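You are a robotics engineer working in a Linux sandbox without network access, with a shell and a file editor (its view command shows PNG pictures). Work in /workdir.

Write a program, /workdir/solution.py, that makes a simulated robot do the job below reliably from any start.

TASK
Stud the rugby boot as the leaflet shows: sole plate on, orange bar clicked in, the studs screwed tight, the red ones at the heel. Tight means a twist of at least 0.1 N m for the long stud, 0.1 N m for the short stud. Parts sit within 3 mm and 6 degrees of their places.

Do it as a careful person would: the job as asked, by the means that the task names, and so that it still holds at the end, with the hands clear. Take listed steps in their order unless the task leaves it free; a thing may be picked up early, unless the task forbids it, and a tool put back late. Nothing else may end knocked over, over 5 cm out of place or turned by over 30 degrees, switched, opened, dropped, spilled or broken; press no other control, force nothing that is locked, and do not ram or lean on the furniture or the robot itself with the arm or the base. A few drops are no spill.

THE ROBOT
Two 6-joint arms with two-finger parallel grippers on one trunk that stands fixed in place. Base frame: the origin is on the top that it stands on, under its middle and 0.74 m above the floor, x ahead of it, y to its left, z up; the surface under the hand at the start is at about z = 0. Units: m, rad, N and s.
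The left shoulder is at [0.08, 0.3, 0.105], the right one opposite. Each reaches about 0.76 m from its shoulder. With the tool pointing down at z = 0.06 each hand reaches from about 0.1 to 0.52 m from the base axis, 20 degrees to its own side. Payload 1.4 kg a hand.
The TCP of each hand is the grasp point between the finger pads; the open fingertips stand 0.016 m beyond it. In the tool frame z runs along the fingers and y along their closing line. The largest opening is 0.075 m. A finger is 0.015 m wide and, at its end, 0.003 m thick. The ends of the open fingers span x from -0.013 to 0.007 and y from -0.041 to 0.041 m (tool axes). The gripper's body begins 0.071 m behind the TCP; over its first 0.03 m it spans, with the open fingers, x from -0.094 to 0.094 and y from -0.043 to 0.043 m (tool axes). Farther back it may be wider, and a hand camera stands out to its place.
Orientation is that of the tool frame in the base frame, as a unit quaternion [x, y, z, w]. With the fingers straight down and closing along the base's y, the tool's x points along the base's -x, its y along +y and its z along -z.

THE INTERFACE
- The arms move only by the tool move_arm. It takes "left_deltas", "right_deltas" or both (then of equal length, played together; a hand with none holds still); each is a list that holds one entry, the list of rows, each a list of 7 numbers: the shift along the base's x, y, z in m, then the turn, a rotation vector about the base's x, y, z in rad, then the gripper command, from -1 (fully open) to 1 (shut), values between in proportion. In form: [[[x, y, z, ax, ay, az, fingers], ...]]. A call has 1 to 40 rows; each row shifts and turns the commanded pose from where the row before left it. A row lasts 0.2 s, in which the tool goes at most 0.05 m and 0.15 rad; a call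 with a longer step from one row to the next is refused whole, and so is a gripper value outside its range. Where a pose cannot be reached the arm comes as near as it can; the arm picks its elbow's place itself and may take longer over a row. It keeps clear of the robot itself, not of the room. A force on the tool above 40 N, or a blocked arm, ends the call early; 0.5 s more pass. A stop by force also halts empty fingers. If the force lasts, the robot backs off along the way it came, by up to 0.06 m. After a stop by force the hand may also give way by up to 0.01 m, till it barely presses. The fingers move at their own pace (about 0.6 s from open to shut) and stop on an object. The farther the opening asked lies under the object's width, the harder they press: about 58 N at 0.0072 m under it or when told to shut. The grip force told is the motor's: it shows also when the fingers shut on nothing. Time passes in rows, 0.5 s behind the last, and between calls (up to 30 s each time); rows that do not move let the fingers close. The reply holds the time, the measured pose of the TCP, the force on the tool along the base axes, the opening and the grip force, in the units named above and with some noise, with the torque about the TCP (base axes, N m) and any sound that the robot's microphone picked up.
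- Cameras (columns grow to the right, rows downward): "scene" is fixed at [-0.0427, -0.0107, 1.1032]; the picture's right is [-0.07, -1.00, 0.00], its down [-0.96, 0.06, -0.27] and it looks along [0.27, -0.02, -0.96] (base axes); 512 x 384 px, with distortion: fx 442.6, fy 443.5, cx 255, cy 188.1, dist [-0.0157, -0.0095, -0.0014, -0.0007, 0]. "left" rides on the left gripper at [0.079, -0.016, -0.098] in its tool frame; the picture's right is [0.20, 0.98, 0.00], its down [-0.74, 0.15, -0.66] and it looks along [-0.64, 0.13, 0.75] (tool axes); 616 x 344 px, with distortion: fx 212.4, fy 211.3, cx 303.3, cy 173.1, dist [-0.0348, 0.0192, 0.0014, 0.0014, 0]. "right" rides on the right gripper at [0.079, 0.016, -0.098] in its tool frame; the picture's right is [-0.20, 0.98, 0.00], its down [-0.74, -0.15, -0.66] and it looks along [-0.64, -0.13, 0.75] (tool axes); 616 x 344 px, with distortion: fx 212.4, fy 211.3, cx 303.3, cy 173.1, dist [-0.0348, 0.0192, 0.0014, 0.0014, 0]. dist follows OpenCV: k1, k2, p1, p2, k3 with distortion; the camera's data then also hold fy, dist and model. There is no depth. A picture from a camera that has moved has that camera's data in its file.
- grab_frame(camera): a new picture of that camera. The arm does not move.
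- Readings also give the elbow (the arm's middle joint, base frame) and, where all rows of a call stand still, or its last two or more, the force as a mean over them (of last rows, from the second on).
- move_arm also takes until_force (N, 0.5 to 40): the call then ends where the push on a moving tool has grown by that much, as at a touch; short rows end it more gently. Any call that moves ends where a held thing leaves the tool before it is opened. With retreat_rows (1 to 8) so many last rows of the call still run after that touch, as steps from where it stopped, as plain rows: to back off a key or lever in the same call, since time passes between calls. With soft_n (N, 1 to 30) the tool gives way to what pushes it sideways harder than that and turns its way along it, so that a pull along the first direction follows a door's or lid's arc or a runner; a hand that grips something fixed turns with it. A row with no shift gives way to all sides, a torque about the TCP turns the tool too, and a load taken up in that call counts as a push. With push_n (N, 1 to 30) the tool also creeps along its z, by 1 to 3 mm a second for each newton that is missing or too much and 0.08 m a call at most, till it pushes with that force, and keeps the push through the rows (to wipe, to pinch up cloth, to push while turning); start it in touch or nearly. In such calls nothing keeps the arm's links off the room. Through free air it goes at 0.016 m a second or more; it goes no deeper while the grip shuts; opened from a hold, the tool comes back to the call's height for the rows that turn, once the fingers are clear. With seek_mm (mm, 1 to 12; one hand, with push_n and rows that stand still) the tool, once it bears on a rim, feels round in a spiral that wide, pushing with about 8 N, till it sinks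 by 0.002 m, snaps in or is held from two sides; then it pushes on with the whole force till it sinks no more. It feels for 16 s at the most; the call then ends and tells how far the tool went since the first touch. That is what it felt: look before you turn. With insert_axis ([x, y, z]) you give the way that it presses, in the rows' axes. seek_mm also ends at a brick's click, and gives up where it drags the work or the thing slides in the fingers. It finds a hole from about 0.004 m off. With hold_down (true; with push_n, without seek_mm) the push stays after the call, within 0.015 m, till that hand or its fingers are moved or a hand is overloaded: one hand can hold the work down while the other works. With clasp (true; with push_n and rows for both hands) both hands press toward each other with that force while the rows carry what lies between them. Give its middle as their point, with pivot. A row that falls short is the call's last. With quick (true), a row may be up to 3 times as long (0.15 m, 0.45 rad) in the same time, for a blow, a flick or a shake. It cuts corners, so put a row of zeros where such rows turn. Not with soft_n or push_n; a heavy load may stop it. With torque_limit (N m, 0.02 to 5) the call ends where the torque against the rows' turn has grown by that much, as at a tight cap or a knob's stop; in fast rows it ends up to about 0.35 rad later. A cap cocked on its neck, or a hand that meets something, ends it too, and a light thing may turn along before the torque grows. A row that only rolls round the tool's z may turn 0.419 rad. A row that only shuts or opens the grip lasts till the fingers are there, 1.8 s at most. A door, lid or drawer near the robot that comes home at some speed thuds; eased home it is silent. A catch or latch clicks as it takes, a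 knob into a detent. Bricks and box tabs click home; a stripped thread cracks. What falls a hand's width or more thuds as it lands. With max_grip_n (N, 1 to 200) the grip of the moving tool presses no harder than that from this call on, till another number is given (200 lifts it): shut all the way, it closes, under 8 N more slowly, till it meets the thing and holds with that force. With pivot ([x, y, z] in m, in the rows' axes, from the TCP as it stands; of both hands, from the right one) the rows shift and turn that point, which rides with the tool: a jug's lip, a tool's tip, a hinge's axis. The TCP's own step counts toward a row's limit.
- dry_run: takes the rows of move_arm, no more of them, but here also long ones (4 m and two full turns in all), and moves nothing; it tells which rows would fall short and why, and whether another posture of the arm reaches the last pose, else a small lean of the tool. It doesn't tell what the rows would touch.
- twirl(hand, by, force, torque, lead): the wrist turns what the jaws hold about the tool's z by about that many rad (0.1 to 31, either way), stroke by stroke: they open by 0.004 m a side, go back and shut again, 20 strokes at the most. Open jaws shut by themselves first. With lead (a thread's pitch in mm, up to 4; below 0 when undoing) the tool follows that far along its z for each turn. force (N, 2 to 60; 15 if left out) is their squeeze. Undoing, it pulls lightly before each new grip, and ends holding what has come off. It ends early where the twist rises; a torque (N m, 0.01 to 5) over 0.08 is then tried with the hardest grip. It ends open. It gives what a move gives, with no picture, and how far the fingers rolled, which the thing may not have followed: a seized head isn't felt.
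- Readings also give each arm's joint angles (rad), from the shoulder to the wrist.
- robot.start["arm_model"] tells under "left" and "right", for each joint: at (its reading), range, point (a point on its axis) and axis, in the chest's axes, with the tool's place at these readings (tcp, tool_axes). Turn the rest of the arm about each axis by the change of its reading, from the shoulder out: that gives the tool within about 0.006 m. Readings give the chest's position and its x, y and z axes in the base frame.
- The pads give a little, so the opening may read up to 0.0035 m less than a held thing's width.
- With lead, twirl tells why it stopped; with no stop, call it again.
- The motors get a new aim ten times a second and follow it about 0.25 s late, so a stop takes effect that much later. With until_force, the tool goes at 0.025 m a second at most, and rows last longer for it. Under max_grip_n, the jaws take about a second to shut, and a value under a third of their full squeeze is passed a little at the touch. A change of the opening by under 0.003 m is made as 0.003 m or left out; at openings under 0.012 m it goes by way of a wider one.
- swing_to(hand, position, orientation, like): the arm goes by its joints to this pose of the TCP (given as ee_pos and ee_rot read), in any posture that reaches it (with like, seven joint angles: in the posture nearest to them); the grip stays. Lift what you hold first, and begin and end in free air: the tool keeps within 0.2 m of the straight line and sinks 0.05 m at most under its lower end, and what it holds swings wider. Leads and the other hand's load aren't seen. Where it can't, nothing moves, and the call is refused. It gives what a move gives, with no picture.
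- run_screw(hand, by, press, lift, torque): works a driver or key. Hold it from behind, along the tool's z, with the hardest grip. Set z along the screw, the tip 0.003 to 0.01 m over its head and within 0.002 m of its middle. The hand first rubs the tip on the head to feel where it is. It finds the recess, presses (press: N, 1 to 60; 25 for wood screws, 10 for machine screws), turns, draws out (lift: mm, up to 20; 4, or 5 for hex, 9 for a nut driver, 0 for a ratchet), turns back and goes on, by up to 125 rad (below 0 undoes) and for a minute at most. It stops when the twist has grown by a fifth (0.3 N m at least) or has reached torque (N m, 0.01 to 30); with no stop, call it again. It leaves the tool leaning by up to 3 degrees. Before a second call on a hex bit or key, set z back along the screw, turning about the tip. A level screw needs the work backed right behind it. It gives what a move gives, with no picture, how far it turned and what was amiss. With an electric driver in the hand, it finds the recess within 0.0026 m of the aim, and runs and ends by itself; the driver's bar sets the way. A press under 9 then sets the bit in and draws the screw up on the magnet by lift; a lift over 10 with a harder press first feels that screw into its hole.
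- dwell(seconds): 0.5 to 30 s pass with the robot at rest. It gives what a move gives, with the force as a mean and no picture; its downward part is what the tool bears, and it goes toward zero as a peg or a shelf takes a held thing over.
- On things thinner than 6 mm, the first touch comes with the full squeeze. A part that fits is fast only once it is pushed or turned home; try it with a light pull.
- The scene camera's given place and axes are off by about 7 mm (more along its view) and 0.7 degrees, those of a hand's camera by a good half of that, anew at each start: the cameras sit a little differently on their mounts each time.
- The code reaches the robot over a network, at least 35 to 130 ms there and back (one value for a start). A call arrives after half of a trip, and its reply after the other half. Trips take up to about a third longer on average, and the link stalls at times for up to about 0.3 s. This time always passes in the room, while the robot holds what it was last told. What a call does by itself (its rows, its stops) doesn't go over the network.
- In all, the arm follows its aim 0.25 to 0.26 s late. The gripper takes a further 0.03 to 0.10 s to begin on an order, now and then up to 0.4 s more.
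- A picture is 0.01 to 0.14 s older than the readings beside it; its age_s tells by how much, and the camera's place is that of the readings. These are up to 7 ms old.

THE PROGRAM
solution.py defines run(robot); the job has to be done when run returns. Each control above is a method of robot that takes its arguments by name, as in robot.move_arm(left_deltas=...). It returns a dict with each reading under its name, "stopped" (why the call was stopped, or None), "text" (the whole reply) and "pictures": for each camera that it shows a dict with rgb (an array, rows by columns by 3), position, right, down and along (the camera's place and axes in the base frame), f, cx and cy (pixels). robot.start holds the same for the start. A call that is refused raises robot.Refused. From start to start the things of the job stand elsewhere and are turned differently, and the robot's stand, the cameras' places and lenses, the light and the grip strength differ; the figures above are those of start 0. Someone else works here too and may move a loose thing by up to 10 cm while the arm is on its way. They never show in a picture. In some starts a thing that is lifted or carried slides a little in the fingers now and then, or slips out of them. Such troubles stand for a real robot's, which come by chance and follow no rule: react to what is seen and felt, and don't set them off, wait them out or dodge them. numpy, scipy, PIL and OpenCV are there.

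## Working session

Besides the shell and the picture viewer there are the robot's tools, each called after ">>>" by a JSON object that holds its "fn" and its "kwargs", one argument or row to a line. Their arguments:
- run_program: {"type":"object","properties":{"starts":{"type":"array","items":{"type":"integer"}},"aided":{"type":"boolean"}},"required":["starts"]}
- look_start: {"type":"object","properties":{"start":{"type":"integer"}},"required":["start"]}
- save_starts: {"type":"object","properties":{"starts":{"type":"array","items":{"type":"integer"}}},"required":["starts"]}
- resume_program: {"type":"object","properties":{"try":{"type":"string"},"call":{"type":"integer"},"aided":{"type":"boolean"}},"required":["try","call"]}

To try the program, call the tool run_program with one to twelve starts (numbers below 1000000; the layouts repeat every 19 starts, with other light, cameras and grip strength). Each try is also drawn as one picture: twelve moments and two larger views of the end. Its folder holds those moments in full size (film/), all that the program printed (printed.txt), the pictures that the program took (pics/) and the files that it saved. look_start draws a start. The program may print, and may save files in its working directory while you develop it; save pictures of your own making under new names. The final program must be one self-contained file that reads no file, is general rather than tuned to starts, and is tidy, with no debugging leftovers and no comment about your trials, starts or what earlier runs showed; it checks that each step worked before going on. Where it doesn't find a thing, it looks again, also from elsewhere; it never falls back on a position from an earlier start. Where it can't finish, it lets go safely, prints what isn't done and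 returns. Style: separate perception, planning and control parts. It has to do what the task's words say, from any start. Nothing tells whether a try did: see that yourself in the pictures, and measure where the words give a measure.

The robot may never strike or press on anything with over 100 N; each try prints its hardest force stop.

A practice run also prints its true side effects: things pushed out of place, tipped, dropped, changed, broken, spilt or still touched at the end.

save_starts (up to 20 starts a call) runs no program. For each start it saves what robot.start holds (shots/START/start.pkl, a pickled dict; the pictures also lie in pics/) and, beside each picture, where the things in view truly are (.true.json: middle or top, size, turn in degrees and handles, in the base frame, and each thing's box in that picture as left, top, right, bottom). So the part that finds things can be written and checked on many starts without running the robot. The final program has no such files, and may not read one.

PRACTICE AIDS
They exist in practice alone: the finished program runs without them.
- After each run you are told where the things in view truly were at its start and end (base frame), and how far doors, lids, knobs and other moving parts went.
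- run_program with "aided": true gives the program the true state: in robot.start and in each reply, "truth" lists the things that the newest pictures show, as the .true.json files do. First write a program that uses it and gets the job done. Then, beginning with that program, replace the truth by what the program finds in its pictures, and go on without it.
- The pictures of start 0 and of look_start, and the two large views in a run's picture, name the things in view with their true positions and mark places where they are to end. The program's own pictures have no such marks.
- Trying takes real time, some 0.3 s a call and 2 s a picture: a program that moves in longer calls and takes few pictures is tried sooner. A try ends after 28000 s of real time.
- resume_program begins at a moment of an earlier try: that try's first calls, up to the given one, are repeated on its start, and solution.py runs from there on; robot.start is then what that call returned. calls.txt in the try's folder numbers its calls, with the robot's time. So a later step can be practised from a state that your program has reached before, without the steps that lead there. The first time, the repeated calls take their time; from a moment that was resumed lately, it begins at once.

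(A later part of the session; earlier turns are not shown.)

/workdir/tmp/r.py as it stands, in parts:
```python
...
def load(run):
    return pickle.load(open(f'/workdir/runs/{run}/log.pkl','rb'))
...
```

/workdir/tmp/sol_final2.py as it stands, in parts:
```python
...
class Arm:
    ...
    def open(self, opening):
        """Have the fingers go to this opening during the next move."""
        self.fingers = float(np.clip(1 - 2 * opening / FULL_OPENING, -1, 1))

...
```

```bash
cd /workdir && cat dev/p9_grips.py && cat tmp/st.py && cat dev/dbg.py && cat mk && ls runs | cut -d_ -f1 | uniq -c | tail -25 && df -h . | tail -1
```

```text
# ======================================================================================
# Planning: where to look from, how to grip and where to put down
# ======================================================================================

LEANS = np.radians(np.arange(-35, 85, 5))
YAWS = np.radians(np.arange(0, 360, 10))
OPENINGS = {"plate": 0.025, "bar": 0.032, "long": 0.032, "short": 0.032}
STROKE_OPENING = 0.028
# Where the fingertips reach on the plate and on the bar, and how high above a stud's seat or the table.
GRIP_POINTS = {"plate": MM * np.array([-37, -1.1, -4.5]), "bar": MM * np.array([0, 0, 7.5])}
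RAILS = np.outer([-0.0145, 0.0145], Y)          # beside the slot; only there has the plate two parallel faces
TIP_HEIGHT = 0.0022
STROKE_HEIGHT = 0.0038          # lower, they are wedged between stud and plate; higher, they slide off the hex
STUD_PINCH = 0.008 * Z
ENTERED = SHANK - 0.002          # height of a stud's seat over the plate when its thread begins to catch
CATCH, STROKE = np.radians(40), np.radians(60)
GOOD_EASE = 0.45


@dataclass
class Move:
    """How an arm takes a thing, and the tool's pose where it leaves it: in its seat, or on the table on the way."""
    arm: object
    take: np.ndarray
    opening: float
    leave: np.ndarray
    merit: float
    final: bool = True


@dataclass
class Screwing:
    """A stud in its hole: a yaw at which the fingers face its flats, how far they turned it, how often missed it."""
    kind: str
    hole: np.ndarray
    flats: float
    turned: float = 0.0
    misses: int = 0

    @property
    def height(self):
        return max(ENTERED - PITCH * self.turned / (2 * np.pi), 0)

    def tool(self, centre, yaw, lean):
        return pinching(centre + (STROKE_HEIGHT + 0.5 * self.height) * Z, tool_axes(yaw, lean))

    def facing(self, yaw):
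        """The yaw that faces two flats and leaves most of a stroke that may begin at `yaw`."""
        return yaw + 0.1 - (yaw + 0.1 - self.flats) % STROKE


def yaw_of(tool):
    return heading(np.cross(tool[:3, 1], Z))


def footing(part):
    """A frame at the point that the fingertips reach when they grip a thing, with x along the thing."""
    if part.kind == "plate":
        return part.T @ pose(GRIP_POINTS["plate"])
    if part.kind == "bar":
        point = apply(part.T, GRIP_POINTS[part.kind])
        return flat_pose(*point[:2], heading(part.T[:, 0]), point[2])
    if part.on_end:
        return pose(part.T[:3, 3] + TIP_HEIGHT * Z)
    return flat_pose(*apply(part.T, STUD_PINCH)[:2], heading(part.T[:, 2]), part.ground + TIP_HEIGHT)


def worst_in_turn(ease, turn):
    """For each of YAWS (last axis), the least ease on a clockwise turn from it."""
    return np.min([np.roll(ease, k, axis=-1) for k in range(round(turn / YAWS[1]) + 1)], axis=0)


def takes(part, direct=True):
    """Tool poses that grip a thing, with their openings and awkwardness. Only `direct` ones can seat it."""
    leans, usual = LEANS[LEANS < 0.9], OPENINGS[part.kind]
    ways = [(point, yaw, 0, usual, 0) for point in (RAILS if part.kind == "plate" else [0 * Z])
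            for yaw in ((0, np.pi) if part.kind in GRIP_POINTS else (0,))]
    if part.kind == "plate" and not direct:
        ways += [((a + b) / 2 - GRIP_POINTS["plate"] * (1, 1, 0), heading(a - b) + side, 0, norm(a - b) - 0.003, 0.6)
                 for a, b in (HOLES[[2, 4]], HOLES[[3, 5]]) for side in (-np.pi / 2, np.pi / 2)]
    elif part.kind == "bar" and not direct:
        ways = [(slide * X + (0.013 * abs(roll) - 0.005) * Z, yaw + skew, roll, usual,
                 8 * abs(slide) + abs(roll) + abs(skew))
                for slide in (0, -0.02, 0.02) for yaw in (0, np.pi)
                for skew in (0, -0.25, 0.25) for roll in (0, -0.2, 0.2)]
    elif part.kind in STUD_LENGTH and part.on_end:
        ways, leans = [(0 * Z, yaw, 0, usual, 0) for yaw in YAWS], LEANS[abs(LEANS - 0.57) < 0.14]
    elif not direct:
        ways = [(0.015 * abs(roll) * Z - 0.002 * X + slide * direction(yaw), yaw, roll,
                 usual + 0.008 * (abs(np.sin(yaw)) > 0.6),
                 0.2 * abs(np.sin(yaw)) + 0.3 * abs(np.sin(2 * yaw)) + abs(roll) + 30 * abs(slide))
                for yaw in np.radians(np.arange(0, 360, 15))
                for roll in 0.15 * np.arange(-2, 3) for slide in (0, -0.004, 0.004)]
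    found = [(footing(part) @ pinching(point, rot(roll * direction(yaw)) @ tool_axes(yaw, lean)), opening, awkward)
             for point, yaw, roll, opening, awkward in ways for lean in leans]
    return [np.array(column) for column in zip(*found)]


def rightings(part):
    """Like `takes`, for an upset thing; and with each grip the pose that tips the thing most of a quarter turn back."""
    point, found = apply(part.T, 0.004 * Z), []
    for yaw in heading(part.T[:, 0]) + np.array([-np.pi / 2, np.pi / 2]) if part.kind == "bar" else YAWS:
        for leans in itertools.permutations((-0.5, -0.35, 0.7, 0.85), 2):
            take, hold = (at(point, tool_axes(yaw, lean)) for lean in leans)
            take = shifted(take, max(part.ground + TIP_HEIGHT - lowest(take), 0) * Z)
            tipped = hold @ inv(take) @ part.T
            floor = min(apply(tipped, PIECES[part.kind].model.corners)[:, 2].min(), lowest(hold) - TIP_HEIGHT)
            if tipped[2, 2] - part.T[2, 2] > 0.6:
                found.append((take, 0.072 if part.kind == "bar" else OPENINGS[part.kind],
                              1.35 - abs(leans[0] - leans[1]), shifted(hold, (part.ground - floor) * Z)))
    return [np.array(column) for column in zip(*found)]


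def varied(tools, merit, count):
    """The indices of the best of some poses, without those that are turned much like a better one."""
    chosen, merit = [], merit.copy()
    while len(chosen) < count and merit.max() > 0:
        chosen.append(merit.argmax())
        merit[(tools[:, :3, :3] * tools[chosen[-1], :3, :3]).sum((1, 2)) > 1 + 2 * np.cos(0.16)] = 0
    return chosen


class Planner:
    """Chooses viewpoints and grips in the scene as it is known; grips that failed count for less."""

    def __init__(self, scene):
        self.scene, self.arms, self.failed = scene, scene.arms, []
        self.leeway = 0.0          # how far a finger may push small loose things aside

    def obstacles(self, arm, part=None, resting=False):
        """All that an arm must keep clear of, but for one thing. The other arm may be taken as `resting`."""
        boxes = [box.shrunk(self.leeway * (name == "holder")) for name, own in self.scene.furniture().items()
                 if not (part and name == part.kind) for box in own]
        other = next(other for other in self.arms if other is not arm)
        shape, q = other.shape(), other.rest if resting else other.q
        foot = [top - depth * Z for top in (other.chain.base, other.chain.frames(q)[0][0])
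                for depth in (0, 0.025, 0.05)]
        centres, radii = [*shape.balls(q[None])[0], *foot], [*(shape.radii + 0.01), *[0.053] * len(foot)]
        for kind, spots in self.scene.spots.items():
            for point in spots:
                if not (part and kind == part.kind and norm((point - part.middle)[:2]) < PIECES[kind].radius):
                    centres.append(point)
                    radii.append(PIECES[kind].radius - self.leeway)
        return boxes + [Balls(centres, radii)]

    def ease(self, arm, tools, openings, part=None, **options):
        obstacles, openings = self.obstacles(arm, part, True), np.broadcast_to(openings, tools.shape[:-2])
        ease = np.zeros(openings.shape)
        for opening in np.unique(openings):
            ease[openings == opening] = arm.shape(opening, ()).ease(tools[openings == opening], obstacles, **options)
        for move in self.failed:
            apart = norm((tools - move.take)[..., :3, 3]) / 0.04 + norm((tools - move.take)[..., :3, 2]) / 0.3
            ease *= 1 - 0.6 * np.exp(-apart ** 2) * (move.arm is arm)
        return ease

    def viewpoint(self, arm, point, distance, side=None, slant=0.45):
        """Joints that have the camera look at a point, as nearly as may be toward `side` and this far off the
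        vertical, with what they cost."""
        lens, obstacles = arm.calibration.lens(), self.obstacles(arm, resting=True)
        spots = [apply(lens, distance * far * np.array([0, -0.3, 0.954])) for far in (1, 1.25, 1.6)]
        poses = np.array([at(point, tool_axes(yaw, lean), spot)
                          for spot in spots for yaw in YAWS[::2] for lean in LEANS[::2]])
        q = arm.motors(poses)
        easy = (arm.chain.slack(q) > 0.06) & (abs(q[:, 0]) < 1.9)
        poses, q = poses[easy], q[easy]
        if not len(q):
            return None, np.inf
        way = point - (poses @ lens)[:, :3, 3]
        far, way = norm(way), way / norm(way)[:, None]
        sight = point - way[:, None] * np.linspace(0.045, distance, 12)[:, None]
        cost = abs(np.arccos(-way[:, 2]) - slant) + norm((q - arm.q) * JOINT_WEIGHT) + 2 * (far / distance - 1)
        cost += 0 if side is None else 0.5 * abs(wrap(np.arctan2(way[:, 1], way[:, 0]) - side))
        cost += 5 * (np.min([obstacle.distance(sight).min(1) for obstacle in obstacles], axis=0) < 0.012)
        cost[arm.shape(FULL_OPENING, ()).clearance(q, obstacles) < 0.015] = np.inf
        return q[cost.argmin()], cost.min()

    def entries(self, arm, hole):
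        """For each of LEANS, the best pose in which to set a stud in a hole and turn it till it catches."""
        tools = np.array([[at(hole + ENTERED * Z + STUD_PINCH, tool_axes(yaw, lean)) for yaw in YAWS]
                          for lean in LEANS])
        ease = worst_in_turn(self.ease(arm, tools, OPENINGS["long"], rises=(0, 0.05)), CATCH)
        ease *= 0.7 + 0.1 * np.maximum(worst_in_turn(ease, YAWS[1]) + np.roll(ease, -1, axis=1), 0)
        return tools[np.arange(len(LEANS)), ease.argmax(1)], ease.max(1)

    def stroke(self, arm, hole):
        """The yaw and lean at which to begin the strokes that screw a stud down, and their ease."""
        leans = LEANS[abs(LEANS - 0.6) < 0.2]
        tools = np.array([[pinching(hole + STROKE_HEIGHT * Z, tool_axes(yaw, lean)) for yaw in YAWS] for lean in leans])
        ease = worst_in_turn(self.ease(arm, tools, STROKE_OPENING), STROKE + 2 * YAWS[1])
        swing = np.nan_to_num(abs(arm.motors(np.roll(tools, 4, axis=1))[..., 4]))
        i, k = np.unravel_index((ease - 0.3 * swing - abs(leans - 0.55)[:, None]).argmax(), ease.shape)
        return YAWS[k] - YAWS[1], leans[i], ease[i, k]

    def seating(self, arm, part, tools, seat, entries):
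        """For grips on a thing, the tool's poses with the thing in its seat, and their merit."""
        if part.kind in GRIP_POINTS:
            seats = [seat, seat @ flat_pose(0, 0, np.pi)][:2 if part.kind == "bar" else 1]
            leaves = np.array([T @ inv(part.T) @ tools for T in seats])
            ease = self.ease(arm, leaves, OPENINGS[part.kind], part if part.kind == "plate" else None, rises=(0, 0.05))
            ease *= 1 - 0.6 * abs(np.arcsin(tools[:, 2, 0]) + 0.45)
            return leaves[ease.argmax(0), np.arange(len(tools))], ease.max(0)
        axis = part.T[:3, 2] @ tools[:, :3, :3]
        lean = np.arctan2(-axis[:, 0], -axis[:, 2])
        merit = np.interp(lean, LEANS, entries[1], -1, -1) * (1 - 0.6 * abs(lean - 0.55)).clip(0.1)
        return entries[0][abs(lean[:, None] - LEANS).argmin(1)], merit

    def direct(self, arm, parts, seat, entries):
        """For each of several poses of a thing, the best move that takes it straight to its seat."""
        tools, openings, _ = takes(parts[0])
        leaves, merit = self.seating(arm, parts[0], tools, seat, entries)
        keep = merit >= min(0, merit.max())
        tools = np.array([part.T for part in parts])[:, None] @ inv(parts[0].T) @ tools[keep]
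        ease = self.ease(arm, tools, openings[keep], parts[0])
        total = np.minimum(ease, merit[keep]) * (0.7 + 0.1 * (ease + merit[keep]).clip(0))
        return [Move(arm, own[k], openings[keep][k], leaves[keep][k], row[k])
                for own, row, k in zip(tools, total, total.argmax(1))]

    def stagings(self, part):
        """The thing as it would lie in free places of the bench, turned in all ways."""
        obstacles, places = self.obstacles(self.arms[0], part, True), []
        if part.kind == "plate":
            lying, outline = pose(PLATE_THICKNESS * Z), np.c_[PLATE_OUTLINE, np.zeros(len(PLATE_OUTLINE))]
            room, cell, yaws = 0.015, 0.02, YAWS
        else:
            bottom = apply(part.T, PIECES[part.kind].model.corners)[:, 2].min()
            lying, outline = pose((*-part.middle[:2], -bottom)) @ part.T, np.zeros((1, 3))
            room, cell, yaws = PIECES[part.kind].radius + 0.035, 0.045, YAWS[::3]
        grid = plan_grid(((0.14, 0.65), (-0.495, 0.5)), cell).reshape(-1, 3)
        for yaw in yaws:
            rims = grid[:, None] + apply(flat_pose(0, 0, yaw) @ lying, outline)
            gap = np.min([obstacle.distance(rims) for obstacle in obstacles], axis=0)
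            free = (gap > room) & self.scene.on_bench(rims, 2 * room)
            places += [Part(part.kind, flat_pose(x, y, yaw) @ lying, 0) for x, y, _ in grid[free.all(1)]]
        return places

    def shift(self, part, places, onward, tools, openings, awkward, holds=None):
        """The best move that takes a thing by one of these grips to one of these places, each with its merit."""
        order, holds = np.argsort(-onward)[:600 if part.kind == "plate" else 150], tools if holds is None else holds
        carries, best = np.array([places[i].T for i in order]).reshape(-1, 4, 4) @ inv(part.T), None
        for arm in self.arms if places else ():
            ease = self.ease(arm, tools, openings, part) * (1 - np.minimum(awkward, 0.8))
            for k in varied(tools, ease, 16):
                leaves = carries @ holds[k]
                merits = np.array([self.ease(arm, leaves, openings[k], part), onward[order], 0 * order + ease[k]])
                merit = 0.1 * merits.min(0) * (3 + merits.sum(0).clip(0) / 2 - 2 * norm((leaves - tools[k])[:, :3, 3]))
                if best is None or merit.max() > best.merit:
                    best = Move(arm, tools[k], openings[k], leaves[merit.argmax()], merit.max(), False)
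        return best

    def moves(self, part, seat):
        """Moves that bring a thing to its seat or, if those are hard, to a place from where they are easier."""
        entries = {arm: None if part.kind in GRIP_POINTS else self.entries(arm, seat[:3, 3]) for arm in self.arms}
        moves = [self.direct(arm, [part], seat, entries[arm])[0] for arm in self.arms]
        if max(move.merit for move in moves) < GOOD_EASE:
            places = self.stagings(part)
            onward = np.max([[move.merit for move in self.direct(arm, [part] + places, seat, entries[arm])[1:]]
                             for arm in self.arms], axis=0)
            moves.append(self.shift(part, places, onward, *takes(part, direct=False)))
        return moves

    def tippings(self, part):
        """Moves that tip an upset thing back or, if those are hard, bring it to a place where they are easier."""
        places, ways = self.stagings(part), rightings(part)
        moves = [self.shift(part, places, 1 + 0.01 * np.sin(np.arange(len(places))), *ways)]
        if moves[0] is None or moves[0].merit < 0.5 * GOOD_EASE:
            tools = np.array([place.T for place in places]).reshape(-1, 1, 4, 4) @ inv(part.T) @ ways[0]
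            onward = np.max([self.ease(arm, tools, ways[1], part).max(1) for arm in self.arms], axis=0)
            moves.append(self.shift(part, places, onward, *takes(part, direct=False)))
        return moves

    def move(self, part, seat):
        """The best next move for a thing on its way to its seat; None if there is none. The plate may be seen
        a little too low to be gripped clear of the table, so it is planned for as lying on it."""
        lift = max(MM - part.ground, 0) if part.kind == "plate" else 0
        part = Part(part.kind, shifted(part.T, lift * Z), part.ground + lift)
        for self.leeway in (0, 0.004, 0.008):
            moves = self.tippings(part) if part.upset else self.moves(part, seat)
            moves = [move for move in moves if move and move.merit > 0]
            if moves:
                break
        self.leeway = 0.0
        for move in moves:
            move.take = shifted(move.take, -lift * Z)
        return max(moves, key=lambda move: move.merit, default=None)


def facing_like(seen, part):
    """A bar is the same either way round; this turns it to face as it did before."""
    if seen.kind == "bar" and seen.T[:3, 0] @ part.T[:3, 0] < 0:
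        seen.T = seen.T @ flat_pose(0, 0, np.pi)
    return seen


def centred(held, kind):
    """A thing's pose in the tool frame once the fingers have squared it up between them."""
    point = GRIP_POINTS.get(kind, STUD_PINCH)
    if kind == "plate":
        point = min(point + RAILS, key=lambda rail: abs(apply(held, rail)[1]))
    up = held[:3, 2] * (1, 0, 1)
    if norm(up) < 0.9 or (kind in GRIP_POINTS and abs(held[1, 1]) < 0.9):
        return held
    across = Y * (np.sign(held[1, 1]) if kind in GRIP_POINTS else 1)
    R = np.column_stack([np.cross(across, up / norm(up)), across, up / norm(up)])
    return at(apply(held, point) * (1, 0, 1), R, point)


def load_balls(kind, held):
    """Balls round a thing in the hand."""
    if kind == "plate":
        centres, radius = np.c_[PLATE_OUTLINE, np.full(len(PLATE_OUTLINE), -0.002)][::2], 0.006
    elif kind == "bar":
        centres, radius = np.array([(x, 0, 0.006) for x in (-0.024, -0.012, 0, 0.012, 0.024)]), 0.009
    else:
        centres, radius = np.outer([0.001, 0.012], Z), 0.01
    return np.c_[apply(held, centres), np.full(len(centres), radius)]


class HoleSearch:
    """Where a hole may lie round its expected place, given the taps that missed it. Its place is least sure
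    in the direction in which the camera looks."""

    CATCHES = 0.0011          # how near a tap has to be

    def __init__(self, yaw, doubt):
        steps = np.arange(-0.012, 0.0121, 0.00025)
        self.offsets = np.stack(np.meshgrid(steps, steps, [0.0], indexing="ij"), axis=-1)[:, :, 0]
        self.belief = (1 + norm(self.offsets @ rot(yaw * Z) / (doubt, 0.0008 + 0.1 * doubt, 1)) ** 2 / 5) ** -3.5

    def missed(self, offset, surely):
        self.belief *= 1 - surely / (1 + (norm((self.offsets - offset)[..., :2]) / self.CATCHES) ** 6)

    def likeliest(self):
        chance = cv2.GaussianBlur(self.belief, (0, 0), 2.5)
        return self.offsets[np.unravel_index(chance.argmax(), chance.shape)]
import pickle,sys,glob,numpy as np
for f in sorted(glob.glob(f'/workdir/runs/{sys.argv[1]}*/log.pkl')):
    L=pickle.load(open(f,'rb')); out=[]; taps=0; cur=''; last=None; fmax=0
    for i,(k,e) in enumerate(L):
        if k=='play':
            fmax=max(fmax,np.linalg.norm(e['force'])); last=e
        if k!='note': continue
        t=e['tag']; a=e['a']
        if t=='tap': taps+=1
        if t=='pulled': cur+=f"p{a[0]*1000:.1f}"
        if t=='started': cur=f't{taps}'+cur+' '; taps=0
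        if t=='stroke': n=a[0]
        if t=='tight':
            cur+=f"[{n}{'' if a[0] else '!'} {a[1]:.2f} {last['torque'][2]:.2f}]"
            if a[0] and a[1]<0.12: out.append(cur); cur=''
    print(f.split('/')[-2][4:],'F%.0f'%fmax,' | '.join(out),cur)

import pickle,time,traceback
work=run
np.set_printoptions(precision=4, suppress=True, linewidth=170)
LOG=[]; TRUTH={}
_look=Arm.look; _read=Arm.read; _play=Arm.play
class Spy:
    def __init__(s,r): s.r=r; s.start=r.start; s.Refused=r.Refused; s.truth=[]; s.clock=0; s.tag=''
    def __getattr__(s,n):
        def f(**k):
            r=getattr(s.r,n)(**k); s.last=r; s.clock=r.get('clock',s.clock)
            if r.get('truth'): s.truth=r['truth']
            if n=='grab_frame':
                s.pic=r['pictures'][k['camera']]
                if k['camera']=='scene':
                    p=dict(s.pic); p['rgb']=cv2.imencode('.png',p['rgb'])[1]; LOG.append(('view',dict(hand=None,pic=p,truth=s.truth,clock=s.clock,tag=s.tag)))
            return r
        return f
def look(arm):
    v=_look(arm); p=dict(arm.robot.pic); p['rgb']=cv2.imencode('.png',p['rgb'])[1]
    LOG.append(('view',dict(hand=arm.hand,pic=p,q=arm.q,lag=arm.lag,opening=arm.opening,truth=arm.robot.truth,clock=arm.robot.clock,tag=arm.robot.tag,values=arm.calibration.values))); return v
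def play(arm,aims,*a,**k):
    q0=arm.q; x=None
    try: r=_play(arm,aims,*a,**k)
    except Trouble as e: x=e; r=str(e)
    LOG.append(('play',dict(hand=arm.hand,q0=q0,aims=np.array(aims),aim=arm.aim,q=arm.q,stopped=r,k=k,text=' '.join(l for l in arm.robot.last['text'].split('\n') if 'heard' in l or 'reach' in l or 'stopped' in l),clock=arm.robot.clock,tag=arm.robot.tag,friction=arm.friction.copy(),offset=arm.offset.copy(),tool=arm.tool,opening=arm.opening,force=arm.robot.last[arm.hand+'_wrist_force'],torque=arm.robot.last[arm.hand+'_wrist_torque'],truth=arm.robot.truth)))
    if x: raise x
    return r
Arm.look=look; Arm.play=play
def brief(x):
    if isinstance(x,Part): return dict(kind=x.kind,T=x.T,ground=x.ground,score=x.score,middle=x.middle)
    if isinstance(x,Move): return dict(hand=x.arm.hand,take=x.take,leave=x.leave,merit=x.merit,final=x.final,opening=x.opening)
    return x
def note(tag,*a): SPY.tag=tag; LOG.append(('note',dict(tag=tag,a=[brief(x) for x in a],clock=SPY.clock,truth=SPY.truth,tools={x.hand:x.tool for x in JOB[0].arms},things={k:t.T for k,t in JOB[0].scene.things.items()})))
JOB=[]; _init=Job.__init__
def init(s,r): _init(s,r); JOB.append(s)
Job.__init__=init
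def run(robot):
    global SPY
    SPY=robot=Spy(robot); LOG.append(('start',{**robot.start,'pictures':{k:{**p,'rgb':None} for k,p in robot.start['pictures'].items()}}))
    try: work(robot)
    except Exception: t=traceback.format_exc().split('\n'); print(t[-2],'|',[l.split(', in ')[-1]+':'+l.split(',')[1][6:] for l in t if l.startswith('  File')][2:])
    finally: pickle.dump(LOG,open('log.pkl','wb'))
#!/bin/bash
cd /workdir; cat $(cat parts.txt) dev/dbg.py "$@" > solution.py; python -c "import solution"
      1 035
      1 036
      1 037
     10 038
     12 039
      7 040
     12 041
     10 042
     12 043
     10 044
      8 045
      8 046
     12 047
      1 048
      1 049
      8 050
     12 051
     12 052
      1 053
      1 054
      1 055
      1 056
      1 057
      8 058
     12 059
/dev/vda        252G  9.8G   72G  13% /
```

```bash
cd /workdir && cat dev/p8_job.py | grep -n "note(" ; for d in runs/0*; do [ -f $d/log.pkl ] && echo $d; done | cut -d/ -f2 | cut -d_ -f1 | uniq -c | tr '\n' ' '; grep -n "ON_CORNERS\|^WIDTHS\|^SHANK\|^PINCH\|^STUD_LENGTH\|^SIGHT\|^HOVER\|^PITCH" dev/p[0-9]*.py; sed -n 1,200p dev/p4_parts.py
```

```text
22:def note(*a):
108:            note("overview", kind)
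124:            note("not there", kind, point)
133:            note("gone", part)
149:            note("floor", floor)
155:        note("at part", part, apply(arm.tool, PINCH) - apply(move.take, PINCH))
158:        note("gripped", arm.opening)
190:            note("plan", part, move)
223:        note("in hand", part.kind, held, held if seen is None and not insist else seen, arm.tool)
274:        note("hover", arm.landing(T, spots)[0].mean(0))
276:        note("lowered", (apply(arm.tool, spots) - apply(T, spots)).mean(0), height())
284:            note("wiggled", (apply(arm.tool, spots) - apply(T, spots)).mean(0), height())
346:        note("bar done")
360:            note("tap", offset[:2], aim[:2], spot, arm.q - arm.aim)
376:        note("turned", apply(arm.tool, tip) - point)
398:        note("started")
405:        note("stroke", int(round(stud.turned / STROKE)), apply(arm.tool, PINCH) - apply(turn(yaw_of(arm.tool), 1)[-1], PINCH), arm.opening, wrap(yaw_of(arm.tool) - last), bool(stopped))
413:            note("tight", bool(tight), wrap(first - yaw_of(arm.tool)))
438:            note("ready", int(round(stud.turned / STROKE)), miss)
468:                note("trouble", str(trouble) if isinstance(trouble, Trouble) else "BUG " + traceback.format_exc()[-400:])
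      1 003       1 004       1 005       1 006       1 007       1 008       1 009       1 010       1 011       1 012       1 013       1 014       1 015       1 016       1 017       1 018       1 019       1 021       1 022       1 025       3 026      12 027       5 028       4 029       4 030       1 031       1 032      12 033       1 035       1 036       1 037      10 038      12 039       7 040      12 041      10 042      12 043      10 044       8 045       8 046       1 048       8 050      12 051       8 058 dev/p2_calib.py:9:PINCH = np.array([-0.001, 0, 0.009])      # where the fingertips hold a small thing
dev/p4b_spots.py:5:ON_CORNERS = 0.0172          # the fingers' opening reads more than this on a stud's corners, less on its flats
dev/p4b_spots.py:6:STUD_LENGTH = {"long": 0.0208, "short": 0.0169}
dev/p6_arm.py:55:        return yaw_of(self.tool) + np.pi / 6 * (self.opening > ON_CORNERS)
dev/p7_scene.py:270:        model = Placed(piece.model, flat_pose(0, 0, np.pi / 6 * (kind != "bar" and view.opening > ON_CORNERS)))
dev/p8_job.py:9:HOVER = 0.04
dev/p8_job.py:10:SIGHT = {"plate": 0.26, "bar": 0.17, "long": 0.17, "short": 0.17}          # from how far a thing is looked at
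dev/p8_job.py:11:WIDTHS = {"plate": (0.011, 0.052), "bar": (0.011, 0.062), "long": (0.013, 0.031), "short": (0.013, 0.027)}

# ======================================================================================
# Perception: what the things look like
# ======================================================================================

WHITE, WARM = (0, 0, 1), (1, 0, -1)
# Plate and boot share a frame: x toward the toe, z = 0 at the top of the seated plate and of the inserts.
PLATE_OUTLINE = MM * np.array([
    (-143.7, 5.3), (-143.8, -5.4), (-137, -20.4), (-129.6, -26.7), (-120, -31.5), (-102.4, -34.4),
    (-86.7, -33.9), (-74.8, -31.4), (-46.1, -23), (-35, -22.8), (-21.4, -27.2), (7.6, -42.5), (26.2, -49),
    (39.8, -51.7), (65.4, -52.9), (77.1, -52.4), (92.6, -49.1), (110.6, -44), (125.1, -36.8), (134.5, -27.5),
    (140.2, -15.7), (140.2, -4.2), (133.9, 8.5), (125.4, 17.7), (116.1, 24.7), (101.5, 32.5), (79.8, 40.9),
    (66.3, 43.7), (42.2, 46.2), (29.3, 45.3), (15.6, 41.9), (6.5, 38.3), (-20.6, 23.9), (-34.2, 20.4),
    (-46.7, 21.6), (-72.6, 30.8), (-85, 33.8), (-97.8, 34.8), (-112.3, 33.2), (-121, 31.1), (-129.4, 26.9),
    (-136.8, 20.7)])
INSOLE_OUTLINE = MM * np.array([
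    (-126.9, 0), (-123, -8.5), (-115.2, -13.2), (-96.1, -16.4), (-38.8, -17.8), (-9.6, -22.7), (20.6, -29.4),
    (43.2, -33.3), (72.2, -34.1), (93.4, -30), (110.8, -23.9), (119.5, -17.5), (123.6, -10.2), (120.3, -3.6),
    (114.6, 2.8), (105.3, 9.7), (76.6, 22.4), (59.9, 25.6), (35.6, 27.9), (13.2, 24.1), (-8.2, 19), (-27.2, 16.4),
    (-45.8, 15.9), (-64, 16.6), (-92.5, 17), (-114.8, 13.6), (-123, 8.8)])
INSOLE_DEPTH = 0.0045
HOLES = MM * np.array([(-106.9, 21.5, 0), (-106.9, -21.5, 0), (35.3, 27.4, 0), (35.3, -32.6, 0),
                       (94.8, 18.2, 0), (94.8, -31.8, 0)])
SLOT, SLOT_HALF = MM * np.array([-38.7, -1.1, 0]), MM * np.array([30.4, 7.3])
PLATE_THICKNESS = 0.005
HOLDER_HALF = MM * np.array([79.7, 54.7])
HOLDER_TOP = 0.015
HOLDER_HOLES = MM * np.array([(x, y, 0) for x in (-52, 0, 52) for y in (-27, 27)])
LEAFLET_SIZE = (0.42, 0.297)
LEAFLET_LEAN = np.radians(27)


def rectangle(low, high):
    return np.array([low, (high[0], low[1]), high, (low[0], high[1])], float)


@dataclass
class Kind:
    """A kind of flat thing: its edges, its pose over its place on the table and how surely it has that pose,
    the grid on which it is searched, and how many edge points make a sighting."""
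    model: Slab
    rest: np.ndarray
    spread: tuple
    cell: float
    enough: int
    rough: float = 1

    def stands(self, T):
        place = T @ inv(self.rest)
        return abs(place[2, 3]) < 0.04 and place[2, 2] > 0.98


KINDS = {
    "boot": Kind(Slab(line_edges(INSOLE_OUTLINE, 0.006, WARM, True).moved(pose(-INSOLE_DEPTH * Z)), 0,
                      hole_edges(HOLES, 0.0026, WARM, 8)),
                 pose((0, 0, 0.143)), (1, 1, 0.002, 0.002, 0.002, 3), 0.006, 45),
    "leaflet": Kind(Slab(line_edges(rectangle((-LEAFLET_SIZE[0] / 2, 0), (LEAFLET_SIZE[0] / 2, LEAFLET_SIZE[1])),
                                    0.015, WHITE, True), 0, None),
                    pose((0, 0, 0), rot((np.pi / 2 - LEAFLET_LEAN) * X)), (1, 1, 1, 0.03, 3, 3), 0.015, 35, 20),
    "plate": Kind(Slab(line_edges(PLATE_OUTLINE, 0.007, WHITE, True), PLATE_THICKNESS,
                       hole_edges(HOLES, 0.0059, WHITE)
                       + line_edges(rectangle(SLOT[:2] - SLOT_HALF, SLOT[:2] + SLOT_HALF)[::-1], 0.006, WHITE, True)),
                  pose((0, 0, 0.017)), (1, 1, 0.0005, 0.004, 0.003, 3), 0.006, 55),
    "holder": Kind(Slab(line_edges(rectangle(-HOLDER_HALF, HOLDER_HALF), 0.008, WARM, True), 0,
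                        hole_edges(HOLDER_HOLES, 0.003, WARM, 6)),
                   pose((0, 0, HOLDER_TOP)), (1, 1, 0.0005, 0.002, 0.002, 3), 0.007, 40, 2),
}
# Boxes round the things, in their own frames.
BULK = {
    "boot": [((-0.146, -0.046, -0.143), (-0.02, 0.04, -0.007)), ((-0.02, -0.055, -0.143), (0.11, 0.048, -0.007)),
             ((0.11, -0.046, -0.05), (0.142, 0.03, -0.007)), ((-0.139, -0.048, -0.143), (0.139, 0.048, -0.128))],
    "leaflet": [((-0.212, 0, -0.004), (0.212, 0.3, 0.002)), ((-0.212, 0, -0.1), (0.212, 0.25, 0))],
    "plate": [((-0.144, -0.035, -0.005), (-0.01, 0.035, 0)), ((-0.01, -0.053, -0.005), (0.14, 0.047, 0))],
    "holder": [((*-HOLDER_HALF, -HOLDER_TOP), (*HOLDER_HALF, 0))],
}
PLATE_REST = [((-0.093, -0.046, -0.017), (-0.072, 0.046, -0.005)), ((0.07, -0.046, -0.017), (0.091, 0.046, -0.005)),
              ((-0.08, -0.012, -0.017), (0.08, 0.012, -0.012))]
# The bench round the boot's stand, and the board at its back.
BENCH_HALF = np.array([0.62, 0.41])
BACKBOARD = ((-0.66, 0.43, -0.143), (0.66, 0.5, -0.02))
FINGER_LINES = MM * np.array([[(2.6, 0, 15.8), (-7.3, 0, 11.8), (-40.2, 0, -31.4)],
                              [(9.2, 16.7, -41.5), (8.1, 6.6, -14.3), (7.05, 2.4, 14.0)]])


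def finger_edges(opening):
    lines = FINGER_LINES + (0, opening / 2, 0)
    edges = [line_edges(line, 0.003, (1, 0, -0.7)) for line in (*lines[:, ::-1], *(lines * (1, -1, 1)))]
    return sum(edges[1:], edges[0])
```

```bash
cd /workdir && sed -n 348,400p dev/p8_job.py && cat > tmp/ep.py <<'E'
import pickle,sys,glob,numpy as np
E=[]
for f in sorted(glob.glob('/workdir/runs/0[345]*/log.pkl')):
    run=f.split('/')[-2]
    if int(run[:3])<38: continue
    try: L=pickle.load(open(f,'rb'))
    except Exception as x: print(run,x); continue
    cur=None; lastplay=None; plan=None
    for i,(k,e) in enumerate(L):
        if k=='play':
            lastplay=e
            if cur is not None: cur['plays'].append({x:e[x] for x in ('tool','opening','force','torque','stopped','tag','clock','q','aim','text','hand')})
            continue
        if k!='note': continue
        t,a=e['tag'],e['a']
        if t=='at part': plan=a[0]
        if t=='in hand' and a[0] in('long','short'):
            if cur is not None: cur['end']='again'; E.append(cur)
            cur=dict(run=run,clock=e['clock'],kind=a[0],held0=a[1],held=a[2],opening=lastplay['opening'],part=plan,taps=[],plays=[],turned=None,truth=e['truth'],tool=a[3])
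        elif cur is not None:
            if t=='tap': cur['taps'].append((a,len(cur['plays'])))
            elif t=='turned': cur['turned']=a[0]; cur['iturn']=len(cur['plays'])
            elif t=='started': cur['end']='started'; E.append(cur); cur=None
            elif t=='trouble': cur['end']=a[0][:60]; E.append(cur); cur=None
        elif E and t=='trouble' and E[-1]['run']==run and E[-1]['end']=='started' and 'missed the stud' in a[0] and e['clock']-E[-1]['plays'][-1]['clock']<30: E[-1]['end']='FALSE'
    del L
pickle.dump(E,open('/workdir/tmp/ep.pkl','wb')); print(len(E))
E
python tmp/ep.py
```

```text
    def tap_in(self, arm, T, tip, doubt):
        """Tap with a stud's shank round its place in tool pose T, first beside it for the height.
        Returns whether it has sunk, or been twitched in the fingers, as by the mouth of its hole."""
        search, levels, skids, width = HoleSearch(yaw_of(T), doubt), [], [0 * Z], arm.opening
        offset, gap = 0.0045 * direction(yaw_of(T) + np.pi / 2), 0.006
        arm.line(shifted(T, offset + gap * Z), 0.008, tip)
        for _ in range(MOST_TAPS):
            target = shifted(T, offset - np.mean(skids, axis=0) + (np.median(levels[:3]) if levels else -0.001) * Z)
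            arm.settle(target, [tip], gap, 0.0005 if levels else 0.001, 2)
            aim = arm.landing(target, [tip])[0][0] + apply(target, tip) - apply(T, tip)
            arm.lower((apply(arm.tool, tip) - apply(target, tip))[2] + 0.004, tip)
            spot = apply(arm.tool, tip) - apply(T, tip)
            note("tap", offset[:2], aim[:2], spot, arm.q - arm.aim)
            if arm.opening < width - 0.001 or (levels and spot[2] < np.median(levels[-5:]) - 0.001):
                return True
            levels.append(spot[2])
            skids.append(0.5 * (spot - aim) * (1, 1, 0))
            for place, surely in ((spot, 0.8), ((spot + aim) / 2, 0.6), (offset, 0.3)):
                search.missed(place, surely)
            offset, gap = search.likeliest(), 0.003
            arm.lower(-gap, tip)
        return False

    def catch_thread(self, arm, T, tip):
        """Turn a stud that is in its hole a little way, and try with a light pull whether its thread holds."""
        point = apply(arm.tool, tip)
        start = at(point, T[:3, :3], tip)
        arm.follow(np.array([turned(start, -angle * Z, point) for angle in np.linspace(0, CATCH, 18)]), push=-2.5 * Z)
        note("turned", apply(arm.tool, tip) - point)
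        return (apply(arm.bear(2.0 * Z), tip) - point)[2] <= 0.005

    def start_stud(self, kind, hole):
        """Set a stud in its hole so that it holds."""
        def seat():
            return self.scene.frame("plate") @ pose(hole)

        move = self.fetch(self.find(kind), seat)
        arm, shaken = move.arm, False
        for doubt in (0.002, 0.004, 0.006):
            held = self.present(insist=shaken)
            tip = apply(held, -SHANK * Z)
            T = at(seat()[:3, 3], tool_axes(yaw_of(move.leave), np.arctan2(-held[0, 2], -held[2, 2])), tip)
            shaken = self.tap_in(arm, T, tip, doubt)
            if shaken and self.catch_thread(arm, T, tip):
                break
            arm.rise(0.015)
        else:
            raise Trouble("the stud's thread does not catch")
        self.screwing = Screwing(kind, hole, arm.facing())
        self.let_go(arm, move.opening)
        note("started")

    def stroke(self, arm, stud, turn, last):
472
```

```bash
cd /workdir && cat > tmp/ep2.py <<'E'
import pickle,numpy as np,collections
E=pickle.load(open('tmp/ep.pkl','rb'))
def lean(h): return np.degrees(np.arctan2(-h[0,2],-h[2,2]))
C=collections.defaultdict(collections.Counter)
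for e in E:
    e['src']='end' if e['part'] and abs(e['part']['T'][2,2])>0.8 else 'lying'
    C[(e['src'],'corner' if e['opening']>0.0172 else 'flat')][e['end']]+=1
for k,v in C.items(): print(k,dict(v))
print()
for e in E:
    if e['end']!='started':
        h=e['held'] if e['held'] is not None else e['held0']
        print(e['run'],int(e['clock']),e['kind'],e['src'],'op %.1f'%(e['opening']*1e3),'lean %.0f/%.0f'%(lean(e['held0']),lean(h)),'taps',len(e['taps']),e['end'],'ops',' '.join('%.1f'%(e['plays'][n-1]['opening']*1e3) for a,n in e['taps'][-3:]),'z',' '.join('%.1f'%(a[2][2]*1e3) for a,n in e['taps'][-4:]), 'turned',None if e['turned'] is None else (e['turned']*1e3).round(1))
print(np.bincount([len(e['taps']) for e in E if e['end']=='started']))
E
python tmp/ep2.py
```

```text
('lying', 'corner') {'started': 338, 'again': 23, 'stopped in row 3 (right hand): the force on the tool passed ': 1}
('end', 'flat') {'started': 47, 'again': 4, "the stud's thread does not catch": 1}
('end', 'corner') {'started': 25, 'again': 6}
('lying', 'flat') {'started': 16, 'again': 5, "the stud's thread does not catch": 4, 'the grey stud does not sit right in the fingers': 1, 'the red stud does not sit right in the fingers': 1}

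039_start26 1705 short lying op 18.1 lean 80/79 taps 20 again ops 18.1 18.1 18.1 z 14.6 14.4 11.6 14.5 turned [2.4 0.7 0.3]
039_start26 1834 short lying op 18.1 lean 79/63 taps 20 again ops 15.8 15.8 15.8 z 4.1 5.4 2.7 5.6 turned [-0.4 -6.  -2.5]
039_start31 1356 short lying op 18.0 lean 60/63 taps 20 again ops 15.6 15.6 15.6 z -1.9 -1.8 -2.6 -1.6 turned [-0.6  2.6 -0.8]
039_start48 256 long lying op 18.1 lean 70/70 taps 20 again ops 15.8 15.8 15.8 z -2.6 -2.8 -2.9 -2.7 turned [-1.7  4.  -0. ]
041_start66 313 long lying op 18.0 lean 70/69 taps 20 again ops 16.0 16.0 16.0 z -1.2 -1.2 -1.2 -1.5 turned None
041_start67 204 long lying op 17.9 lean 69/68 taps 20 again ops 15.6 15.6 15.6 z -5.0 -2.7 -2.4 -2.4 turned [1.1 1.8 0.4]
041_start68 423 long lying op 18.0 lean 70/69 taps 20 again ops 15.8 15.8 15.8 z -1.7 -1.3 -1.6 -1.7 turned [ 0.  -1.2 -0.1]
041_start68 980 long lying op 18.0 lean 70/67 taps 20 again ops 15.8 15.8 15.8 z -1.0 -0.6 -0.8 -0.8 turned [1.3 1.2 0.1]
041_start68 1100 long lying op 15.8 lean 67/70 taps 20 again ops 15.8 15.8 15.8 z 2.4 2.2 2.5 2.2 turned None
041_start68 1193 long lying op 15.8 lean 70/70 taps 20 the stud's thread does not catch ops 15.8 15.8 15.8 z 2.2 2.1 2.5 2.5 turned None
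041_start68 1697 short end op 15.5 lean 25/25 taps 20 again ops 15.2 15.2 15.2 z -1.8 -2.1 -1.9 -1.8 turned [ 5.3  3.7 -1.2]
041_start68 1815 short end op 15.2 lean 25/25 taps 20 again ops 15.2 15.2 15.2 z -1.8 -1.5 -1.9 -1.8 turned None
041_start68 1907 short end op 15.2 lean 25/25 taps 20 the stud's thread does not catch ops 14.9 14.9 14.9 z -1.1 -1.5 -1.6 -1.8 turned None
041_start71 2108 short lying op 18.2 lean 74/76 taps 1 stopped in row 3 (right hand): the force on the tool passed  ops 18.2 z -1.4 turned None
043_start80 863 long end op 15.8 lean 35/36 taps 2 again ops 15.8 16.0 z -0.3 -1.8 turned [ 0.1  0.2 -1. ]
043_start82 609 long end op 17.6 lean 35/34 taps 3 again ops 17.6 17.6 16.2 z 0.5 -0.2 0.3 turned [-0.2 -0.5 -0.4]
043_start83 628 long end op 15.9 lean 30/31 taps 14 again ops 15.9 15.9 15.9 z -0.3 -0.4 -0.1 -0.2 turned None
043_start84 1383 short lying op 18.4 lean 64/65 taps 2 again ops 18.4 16.1 z -2.7 -3.1 turned [-1.5  4.4  0.2]
043_start84 1405 short lying op 16.1 lean 65/90 taps 2 again ops 16.1 16.1 z -4.2 -7.2 turned [ 0.   5.  -1.7]
043_start84 1426 short lying op 15.9 lean 90/90 taps 2 the stud's thread does not catch ops 15.9 15.9 z -3.7 -8.4 turned [ 1.   5.6 -1.2]
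043_start92 2011 short lying op 18.2 lean 59/60 taps 2 again ops 18.2 16.0 z -0.2 0.1 turned [-0.4  7.1 -1. ]
043_start94 1727 short end op 17.6 lean 30/32 taps 1 again ops 16.0 z -0.1 turned [-0.7  1.2 -0.4]
044_start100 1371 short lying op 18.2 lean 70/70 taps 2 again ops 18.2 16.4 z -1.1 -0.7 turned [-2.2  4.1 -1.3]
044_start102 580 long lying op 18.3 lean 69/69 taps 2 again ops 18.3 16.0 z -0.7 -1.3 turned [ 2.2  4.4 -1.2]
044_start102 841 short lying op 18.3 lean 58/61 taps 3 again ops 18.3 18.3 16.0 z -1.0 -1.2 -1.4 turned [ 4.   3.  -0.7]
044_start102 867 short lying op 16.0 lean 61/61 taps 0 the grey stud does not sit right in the fingers ops  z  turned None
044_start102 1063 short lying op 18.3 lean 74/74 taps 2 again ops 18.3 16.0 z -0.3 -0.3 turned [ 2.9  5.  -0.5]
044_start105 895 short lying op 18.3 lean 74/75 taps 2 again ops 18.3 16.1 z -1.4 -1.3 turned [-0.1  6.4 -0.4]
044_start109 694 long end op 18.0 lean 30/41 taps 2 again ops 18.0 18.3 z -0.8 -2.9 turned [-2.6  1.8 -0.5]
044_start95 972 short lying op 18.3 lean 75/75 taps 2 again ops 18.3 16.2 z -1.3 -1.1 turned [-1.3  5.2 -1.6]
045_start110 566 long lying op 18.2 lean 69/67 taps 4 again ops 18.2 18.2 16.4 z -0.2 -0.1 -0.0 0.8 turned [-1.9  0.2 -3.8]
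045_start110 595 long lying op 16.1 lean 67/70 taps 4 again ops 16.1 16.1 16.1 z -0.4 -0.6 0.1 -1.7 turned [ 0.3 -0.3 -1.3]
045_start110 625 long lying op 16.1 lean 70/63 taps 14 the stud's thread does not catch ops 16.1 16.1 16.1 z 0.5 0.3 0.7 0.1 turned None
045_start110 1332 short end op 18.5 lean 30/32 taps 14 again ops 18.2 18.2 18.2 z -2.9 -3.0 -2.9 -3.0 turned None
046_start106 1229 short lying op 18.2 lean 59/62 taps 2 again ops 18.2 15.8 z -0.8 -0.9 turned [-1.8  5.2 -0.7]
046_start116 1198 long lying op 18.3 lean 74/73 taps 2 again ops 18.3 16.0 z 0.1 -0.1 turned [ 1.8 -1.3 -1. ]
046_start97 927 short lying op 18.2 lean 74/74 taps 2 again ops 18.2 16.3 z 0.7 0.4 turned [ 6.2 -0.4 -1. ]
051_start193 600 long end op 17.7 lean 40/42 taps 1 again ops 16.0 z -0.9 turned [-0.2  0.8 -0.3]
051_start197 612 long end op 17.5 lean 30/30 taps 2 again ops 17.5 16.1 z -0.3 -1.2 turned [-1.7 -3.6 -0.5]
051_start203 714 long lying op 18.3 lean 68/67 taps 3 again ops 18.3 18.3 16.0 z -0.7 -0.6 -1.3 turned [-2.9  4.6 -0.5]
051_start203 740 long lying op 16.0 lean 67/64 taps 4 again ops 16.0 16.0 16.0 z -2.9 -3.1 -3.3 -6.4 turned [-1.8  2.2 -1.5]
051_start203 768 long lying op 16.0 lean 64/64 taps 0 the red stud does not sit right in the fingers ops  z  turned None
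051_start205 588 long lying op 18.3 lean 69/69 taps 3 again ops 18.3 18.3 15.9 z -5.0 -5.9 -1.2 turned [ 3.1  2.2 -0. ]
051_start208 428 long lying op 18.3 lean 70/69 taps 3 again ops 18.3 18.3 16.4 z -0.9 -1.3 -2.4 turned [-0.4  1.1 -1.1]
051_start208 454 long lying op 16.2 lean 69/72 taps 4 again ops 16.2 16.4 16.4 z -2.2 -2.3 -2.8 -3.4 turned [-0.9  0.7 -0.6]
051_start208 482 long lying op 16.2 lean 72/70 taps 14 the stud's thread does not catch ops 16.1 16.1 16.1 z -1.7 -2.6 -1.4 -1.7 turned None
[  0   0 319  47  20  14   5   1   2   3   4   3   5   0   1   0   0   1
   0   0   1]
```

```bash
cd /workdir && cat > tmp/ep3.py <<'E'
import pickle,numpy as np,collections
E=pickle.load(open('tmp/ep.pkl','rb'))
def ap(T,p): return T[:3,:3]@p+T[:3,3]
R=collections.defaultdict(list)
for e in E:
    if int(e['run'][:3])<43 or e['turned'] is None or e['held'] is None: continue
    i=e['iturn']; P=e['plays']
    if len(P)<i+2: continue
    tip=ap(e['held'],np.array([0,0,-0.007]))
    p0,p1,p2,p3=[ap(P[j]['tool'],tip) for j in (i-2,i-1,i,i+1)]
    R[e['end']=='started'].append((1e3*(p2-p0)[2],1e3*(p2-p1)[2],1e3*(p3-p1)[2],P[i]['force'][2]-P[i-1]['force'][2],P[i-2]['opening']*1e3,P[i]['opening']*1e3,e['run'],e['clock']))
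for k,v in R.items():
    a=np.array([x[:6] for x in v]); print(k,len(a))
    print(np.percentile(a,[0,1,5,25,50,75,95,99,100],axis=0).round(1))
for x in sorted(R[False]): print(np.round(x[:6],1),x[6:])
for x in sorted(R[True])[-12:]: print(np.round(x[:6],1),x[6:])
E
python tmp/ep3.py; grep -n "SHANK =\|SHANK,\|PITCH =" dev/*.py | head
```

```text
True 239
[[ -1.8   0.6  -0.2 -11.2  15.8  15.7]
 [ -1.    0.7   0.1 -11.   15.8  15.7]
 [ -0.4   1.    0.3  -9.3  15.9  15.8]
 [  0.5   1.5   0.7  -6.6  16.1  16. ]
 [  0.8   1.9   0.9  -4.8  18.1  18.1]
 [  1.3   2.3   1.2  -3.1  18.3  18.3]
 [  2.2   2.9   1.5  -0.1  18.4  18.4]
 [  3.    3.5   2.2   1.4  18.4  18.4]
 [  3.2   4.2   3.3   1.8  18.5  18.4]]
False 26
[[ 5.8  6.2  4.  -5.2 15.8 15.8]
 [ 6.   6.4  4.  -5.1 15.8 15.8]
 [ 6.7  7.4  4.1 -4.9 15.9 15.8]
 [ 8.4  9.5  6.  -4.2 16.  16. ]
 [10.9 12.   7.8 -3.  16.  16. ]
 [14.5 15.3 10.7 -1.8 16.2 16.1]
 [15.7 16.9 12.5  0.8 16.4 16.4]
 [16.3 17.  13.8  4.3 17.8 17.8]
 [16.5 17.1 14.2  5.3 18.3 18.3]]
[ 5.8  6.2  4.8 -0.5 16.  16. ] ('043_start94', 1727.3)
[ 6.7  7.9  4.  -5.2 16.4 16.1] ('044_start100', 1371.6)
[ 6.8  7.3  5.5 -0.7 18.3 18.3] ('044_start109', 694.1)
[ 6.9  8.   5.9 -4.2 16.  15.8] ('043_start80', 863.6)
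[ 7.4  9.1  6.3 -4.6 16.1 16.1] ('043_start84', 1405.0)
[ 7.6  8.4  5.9 -4.2 16.  16. ] ('044_start102', 841.5)
[ 8.1  7.9  4.3 -2.8 16.1 16.1] ('043_start84', 1383.3)
[ 9.4 10.9  6.8 -2.9 16.  16. ] ('051_start203', 740.2)
[ 9.5 10.7  4.  -1.6 15.9 15.9] ('043_start84', 1426.7)
[10.  11.3  8.  -3.5 16.  16. ] ('044_start102', 580.7)
[10.2 11.2  7.6 -1.3 16.  16. ] ('043_start92', 2011.8)
[10.6 11.7  8.8 -4.  16.3 16. ] ('046_start97', 927.1)
[10.8 11.2  9.9  1.2 16.1 16.1] ('051_start197', 612.1)
[11.1 12.4  8.2 -4.2 16.1 16.1] ('045_start110', 595.1)
[12.3 13.9  7.3 -2.7 16.2 16.2] ('044_start95', 972.2)
[13.1 16.9 12.2 -1.9 16.4 16.1] ('045_start110', 566.9)
[13.1 13.8 11.  -2.7 15.8 15.8] ('046_start106', 1229.0)
[13.4 13.8  9.3 -4.2 16.1 16.1] ('044_start105', 895.8)
[14.5 15.  11.5 -3.1 16.  16. ] ('044_start102', 1063.4)
[14.6 15.1 11.3 -4.6 16.  16. ] ('051_start203', 714.4)
[15.  15.3  7.3  5.3 16.2 16.2] ('043_start82', 609.2)
[15.2 15.5 12.5 -2.4 16.  16. ] ('051_start193', 600.0)
[15.3 15.3 10.  -4.1 15.9 15.9] ('051_start205', 588.8)
[15.3 16.3  6.8 -3.9 16.  16. ] ('046_start116', 1198.8)
[15.8 16.9 12.3 -1.7 16.4 16.4] ('051_start208', 428.0)
[16.5 17.1 14.2 -5.  16.4 16.2] ('051_start208', 454.9)
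[ 2.3  2.5  1.3 -1.7 18.  18. ] ('051_start201', 663.9)
[ 2.3  2.6  1.3 -3.  15.8 15.8] ('043_start82', 635.0)
[ 2.3  3.   1.6 -3.  18.3 18.3] ('051_start205', 1750.4)
[ 2.4  2.7  1.3 -6.6 16.4 16. ] ('046_start116', 1220.2)
[ 2.4  3.2  1.4 -3.2 18.3 18.3] ('051_start199', 575.1)
[ 2.5  3.1  1.5  0.4 16.  16. ] ('044_start102', 604.5)
[ 2.7  2.7  1.2 -6.9 17.8 17.8] ('051_start194', 507.5)
[ 2.8  2.5  1.5 -6.1 18.  16.3] ('044_start106', 621.5)
[ 2.8  2.   1.  -3.1 18.2 18.2] ('046_start106', 719.1)
[ 3.1  3.5  1.4 -4.3 18.3 18.3] ('051_start205', 212.0)
[ 3.2  2.   1.  -7.  16.1 16.1] ('044_start109', 1290.9)
[  3.2   1.1   0.3 -11.   16.1  16.1] ('043_start84', 1517.6)
dev/p4b_spots.py:4:HEX_FLATS, HEX_HEIGHT, SHANK, PITCH = 0.017, 0.008, 0.007, 0.0008
dev/p4b_spots.py:17:              (0.0023, MM, 0.0023, -SHANK, 10)]
```

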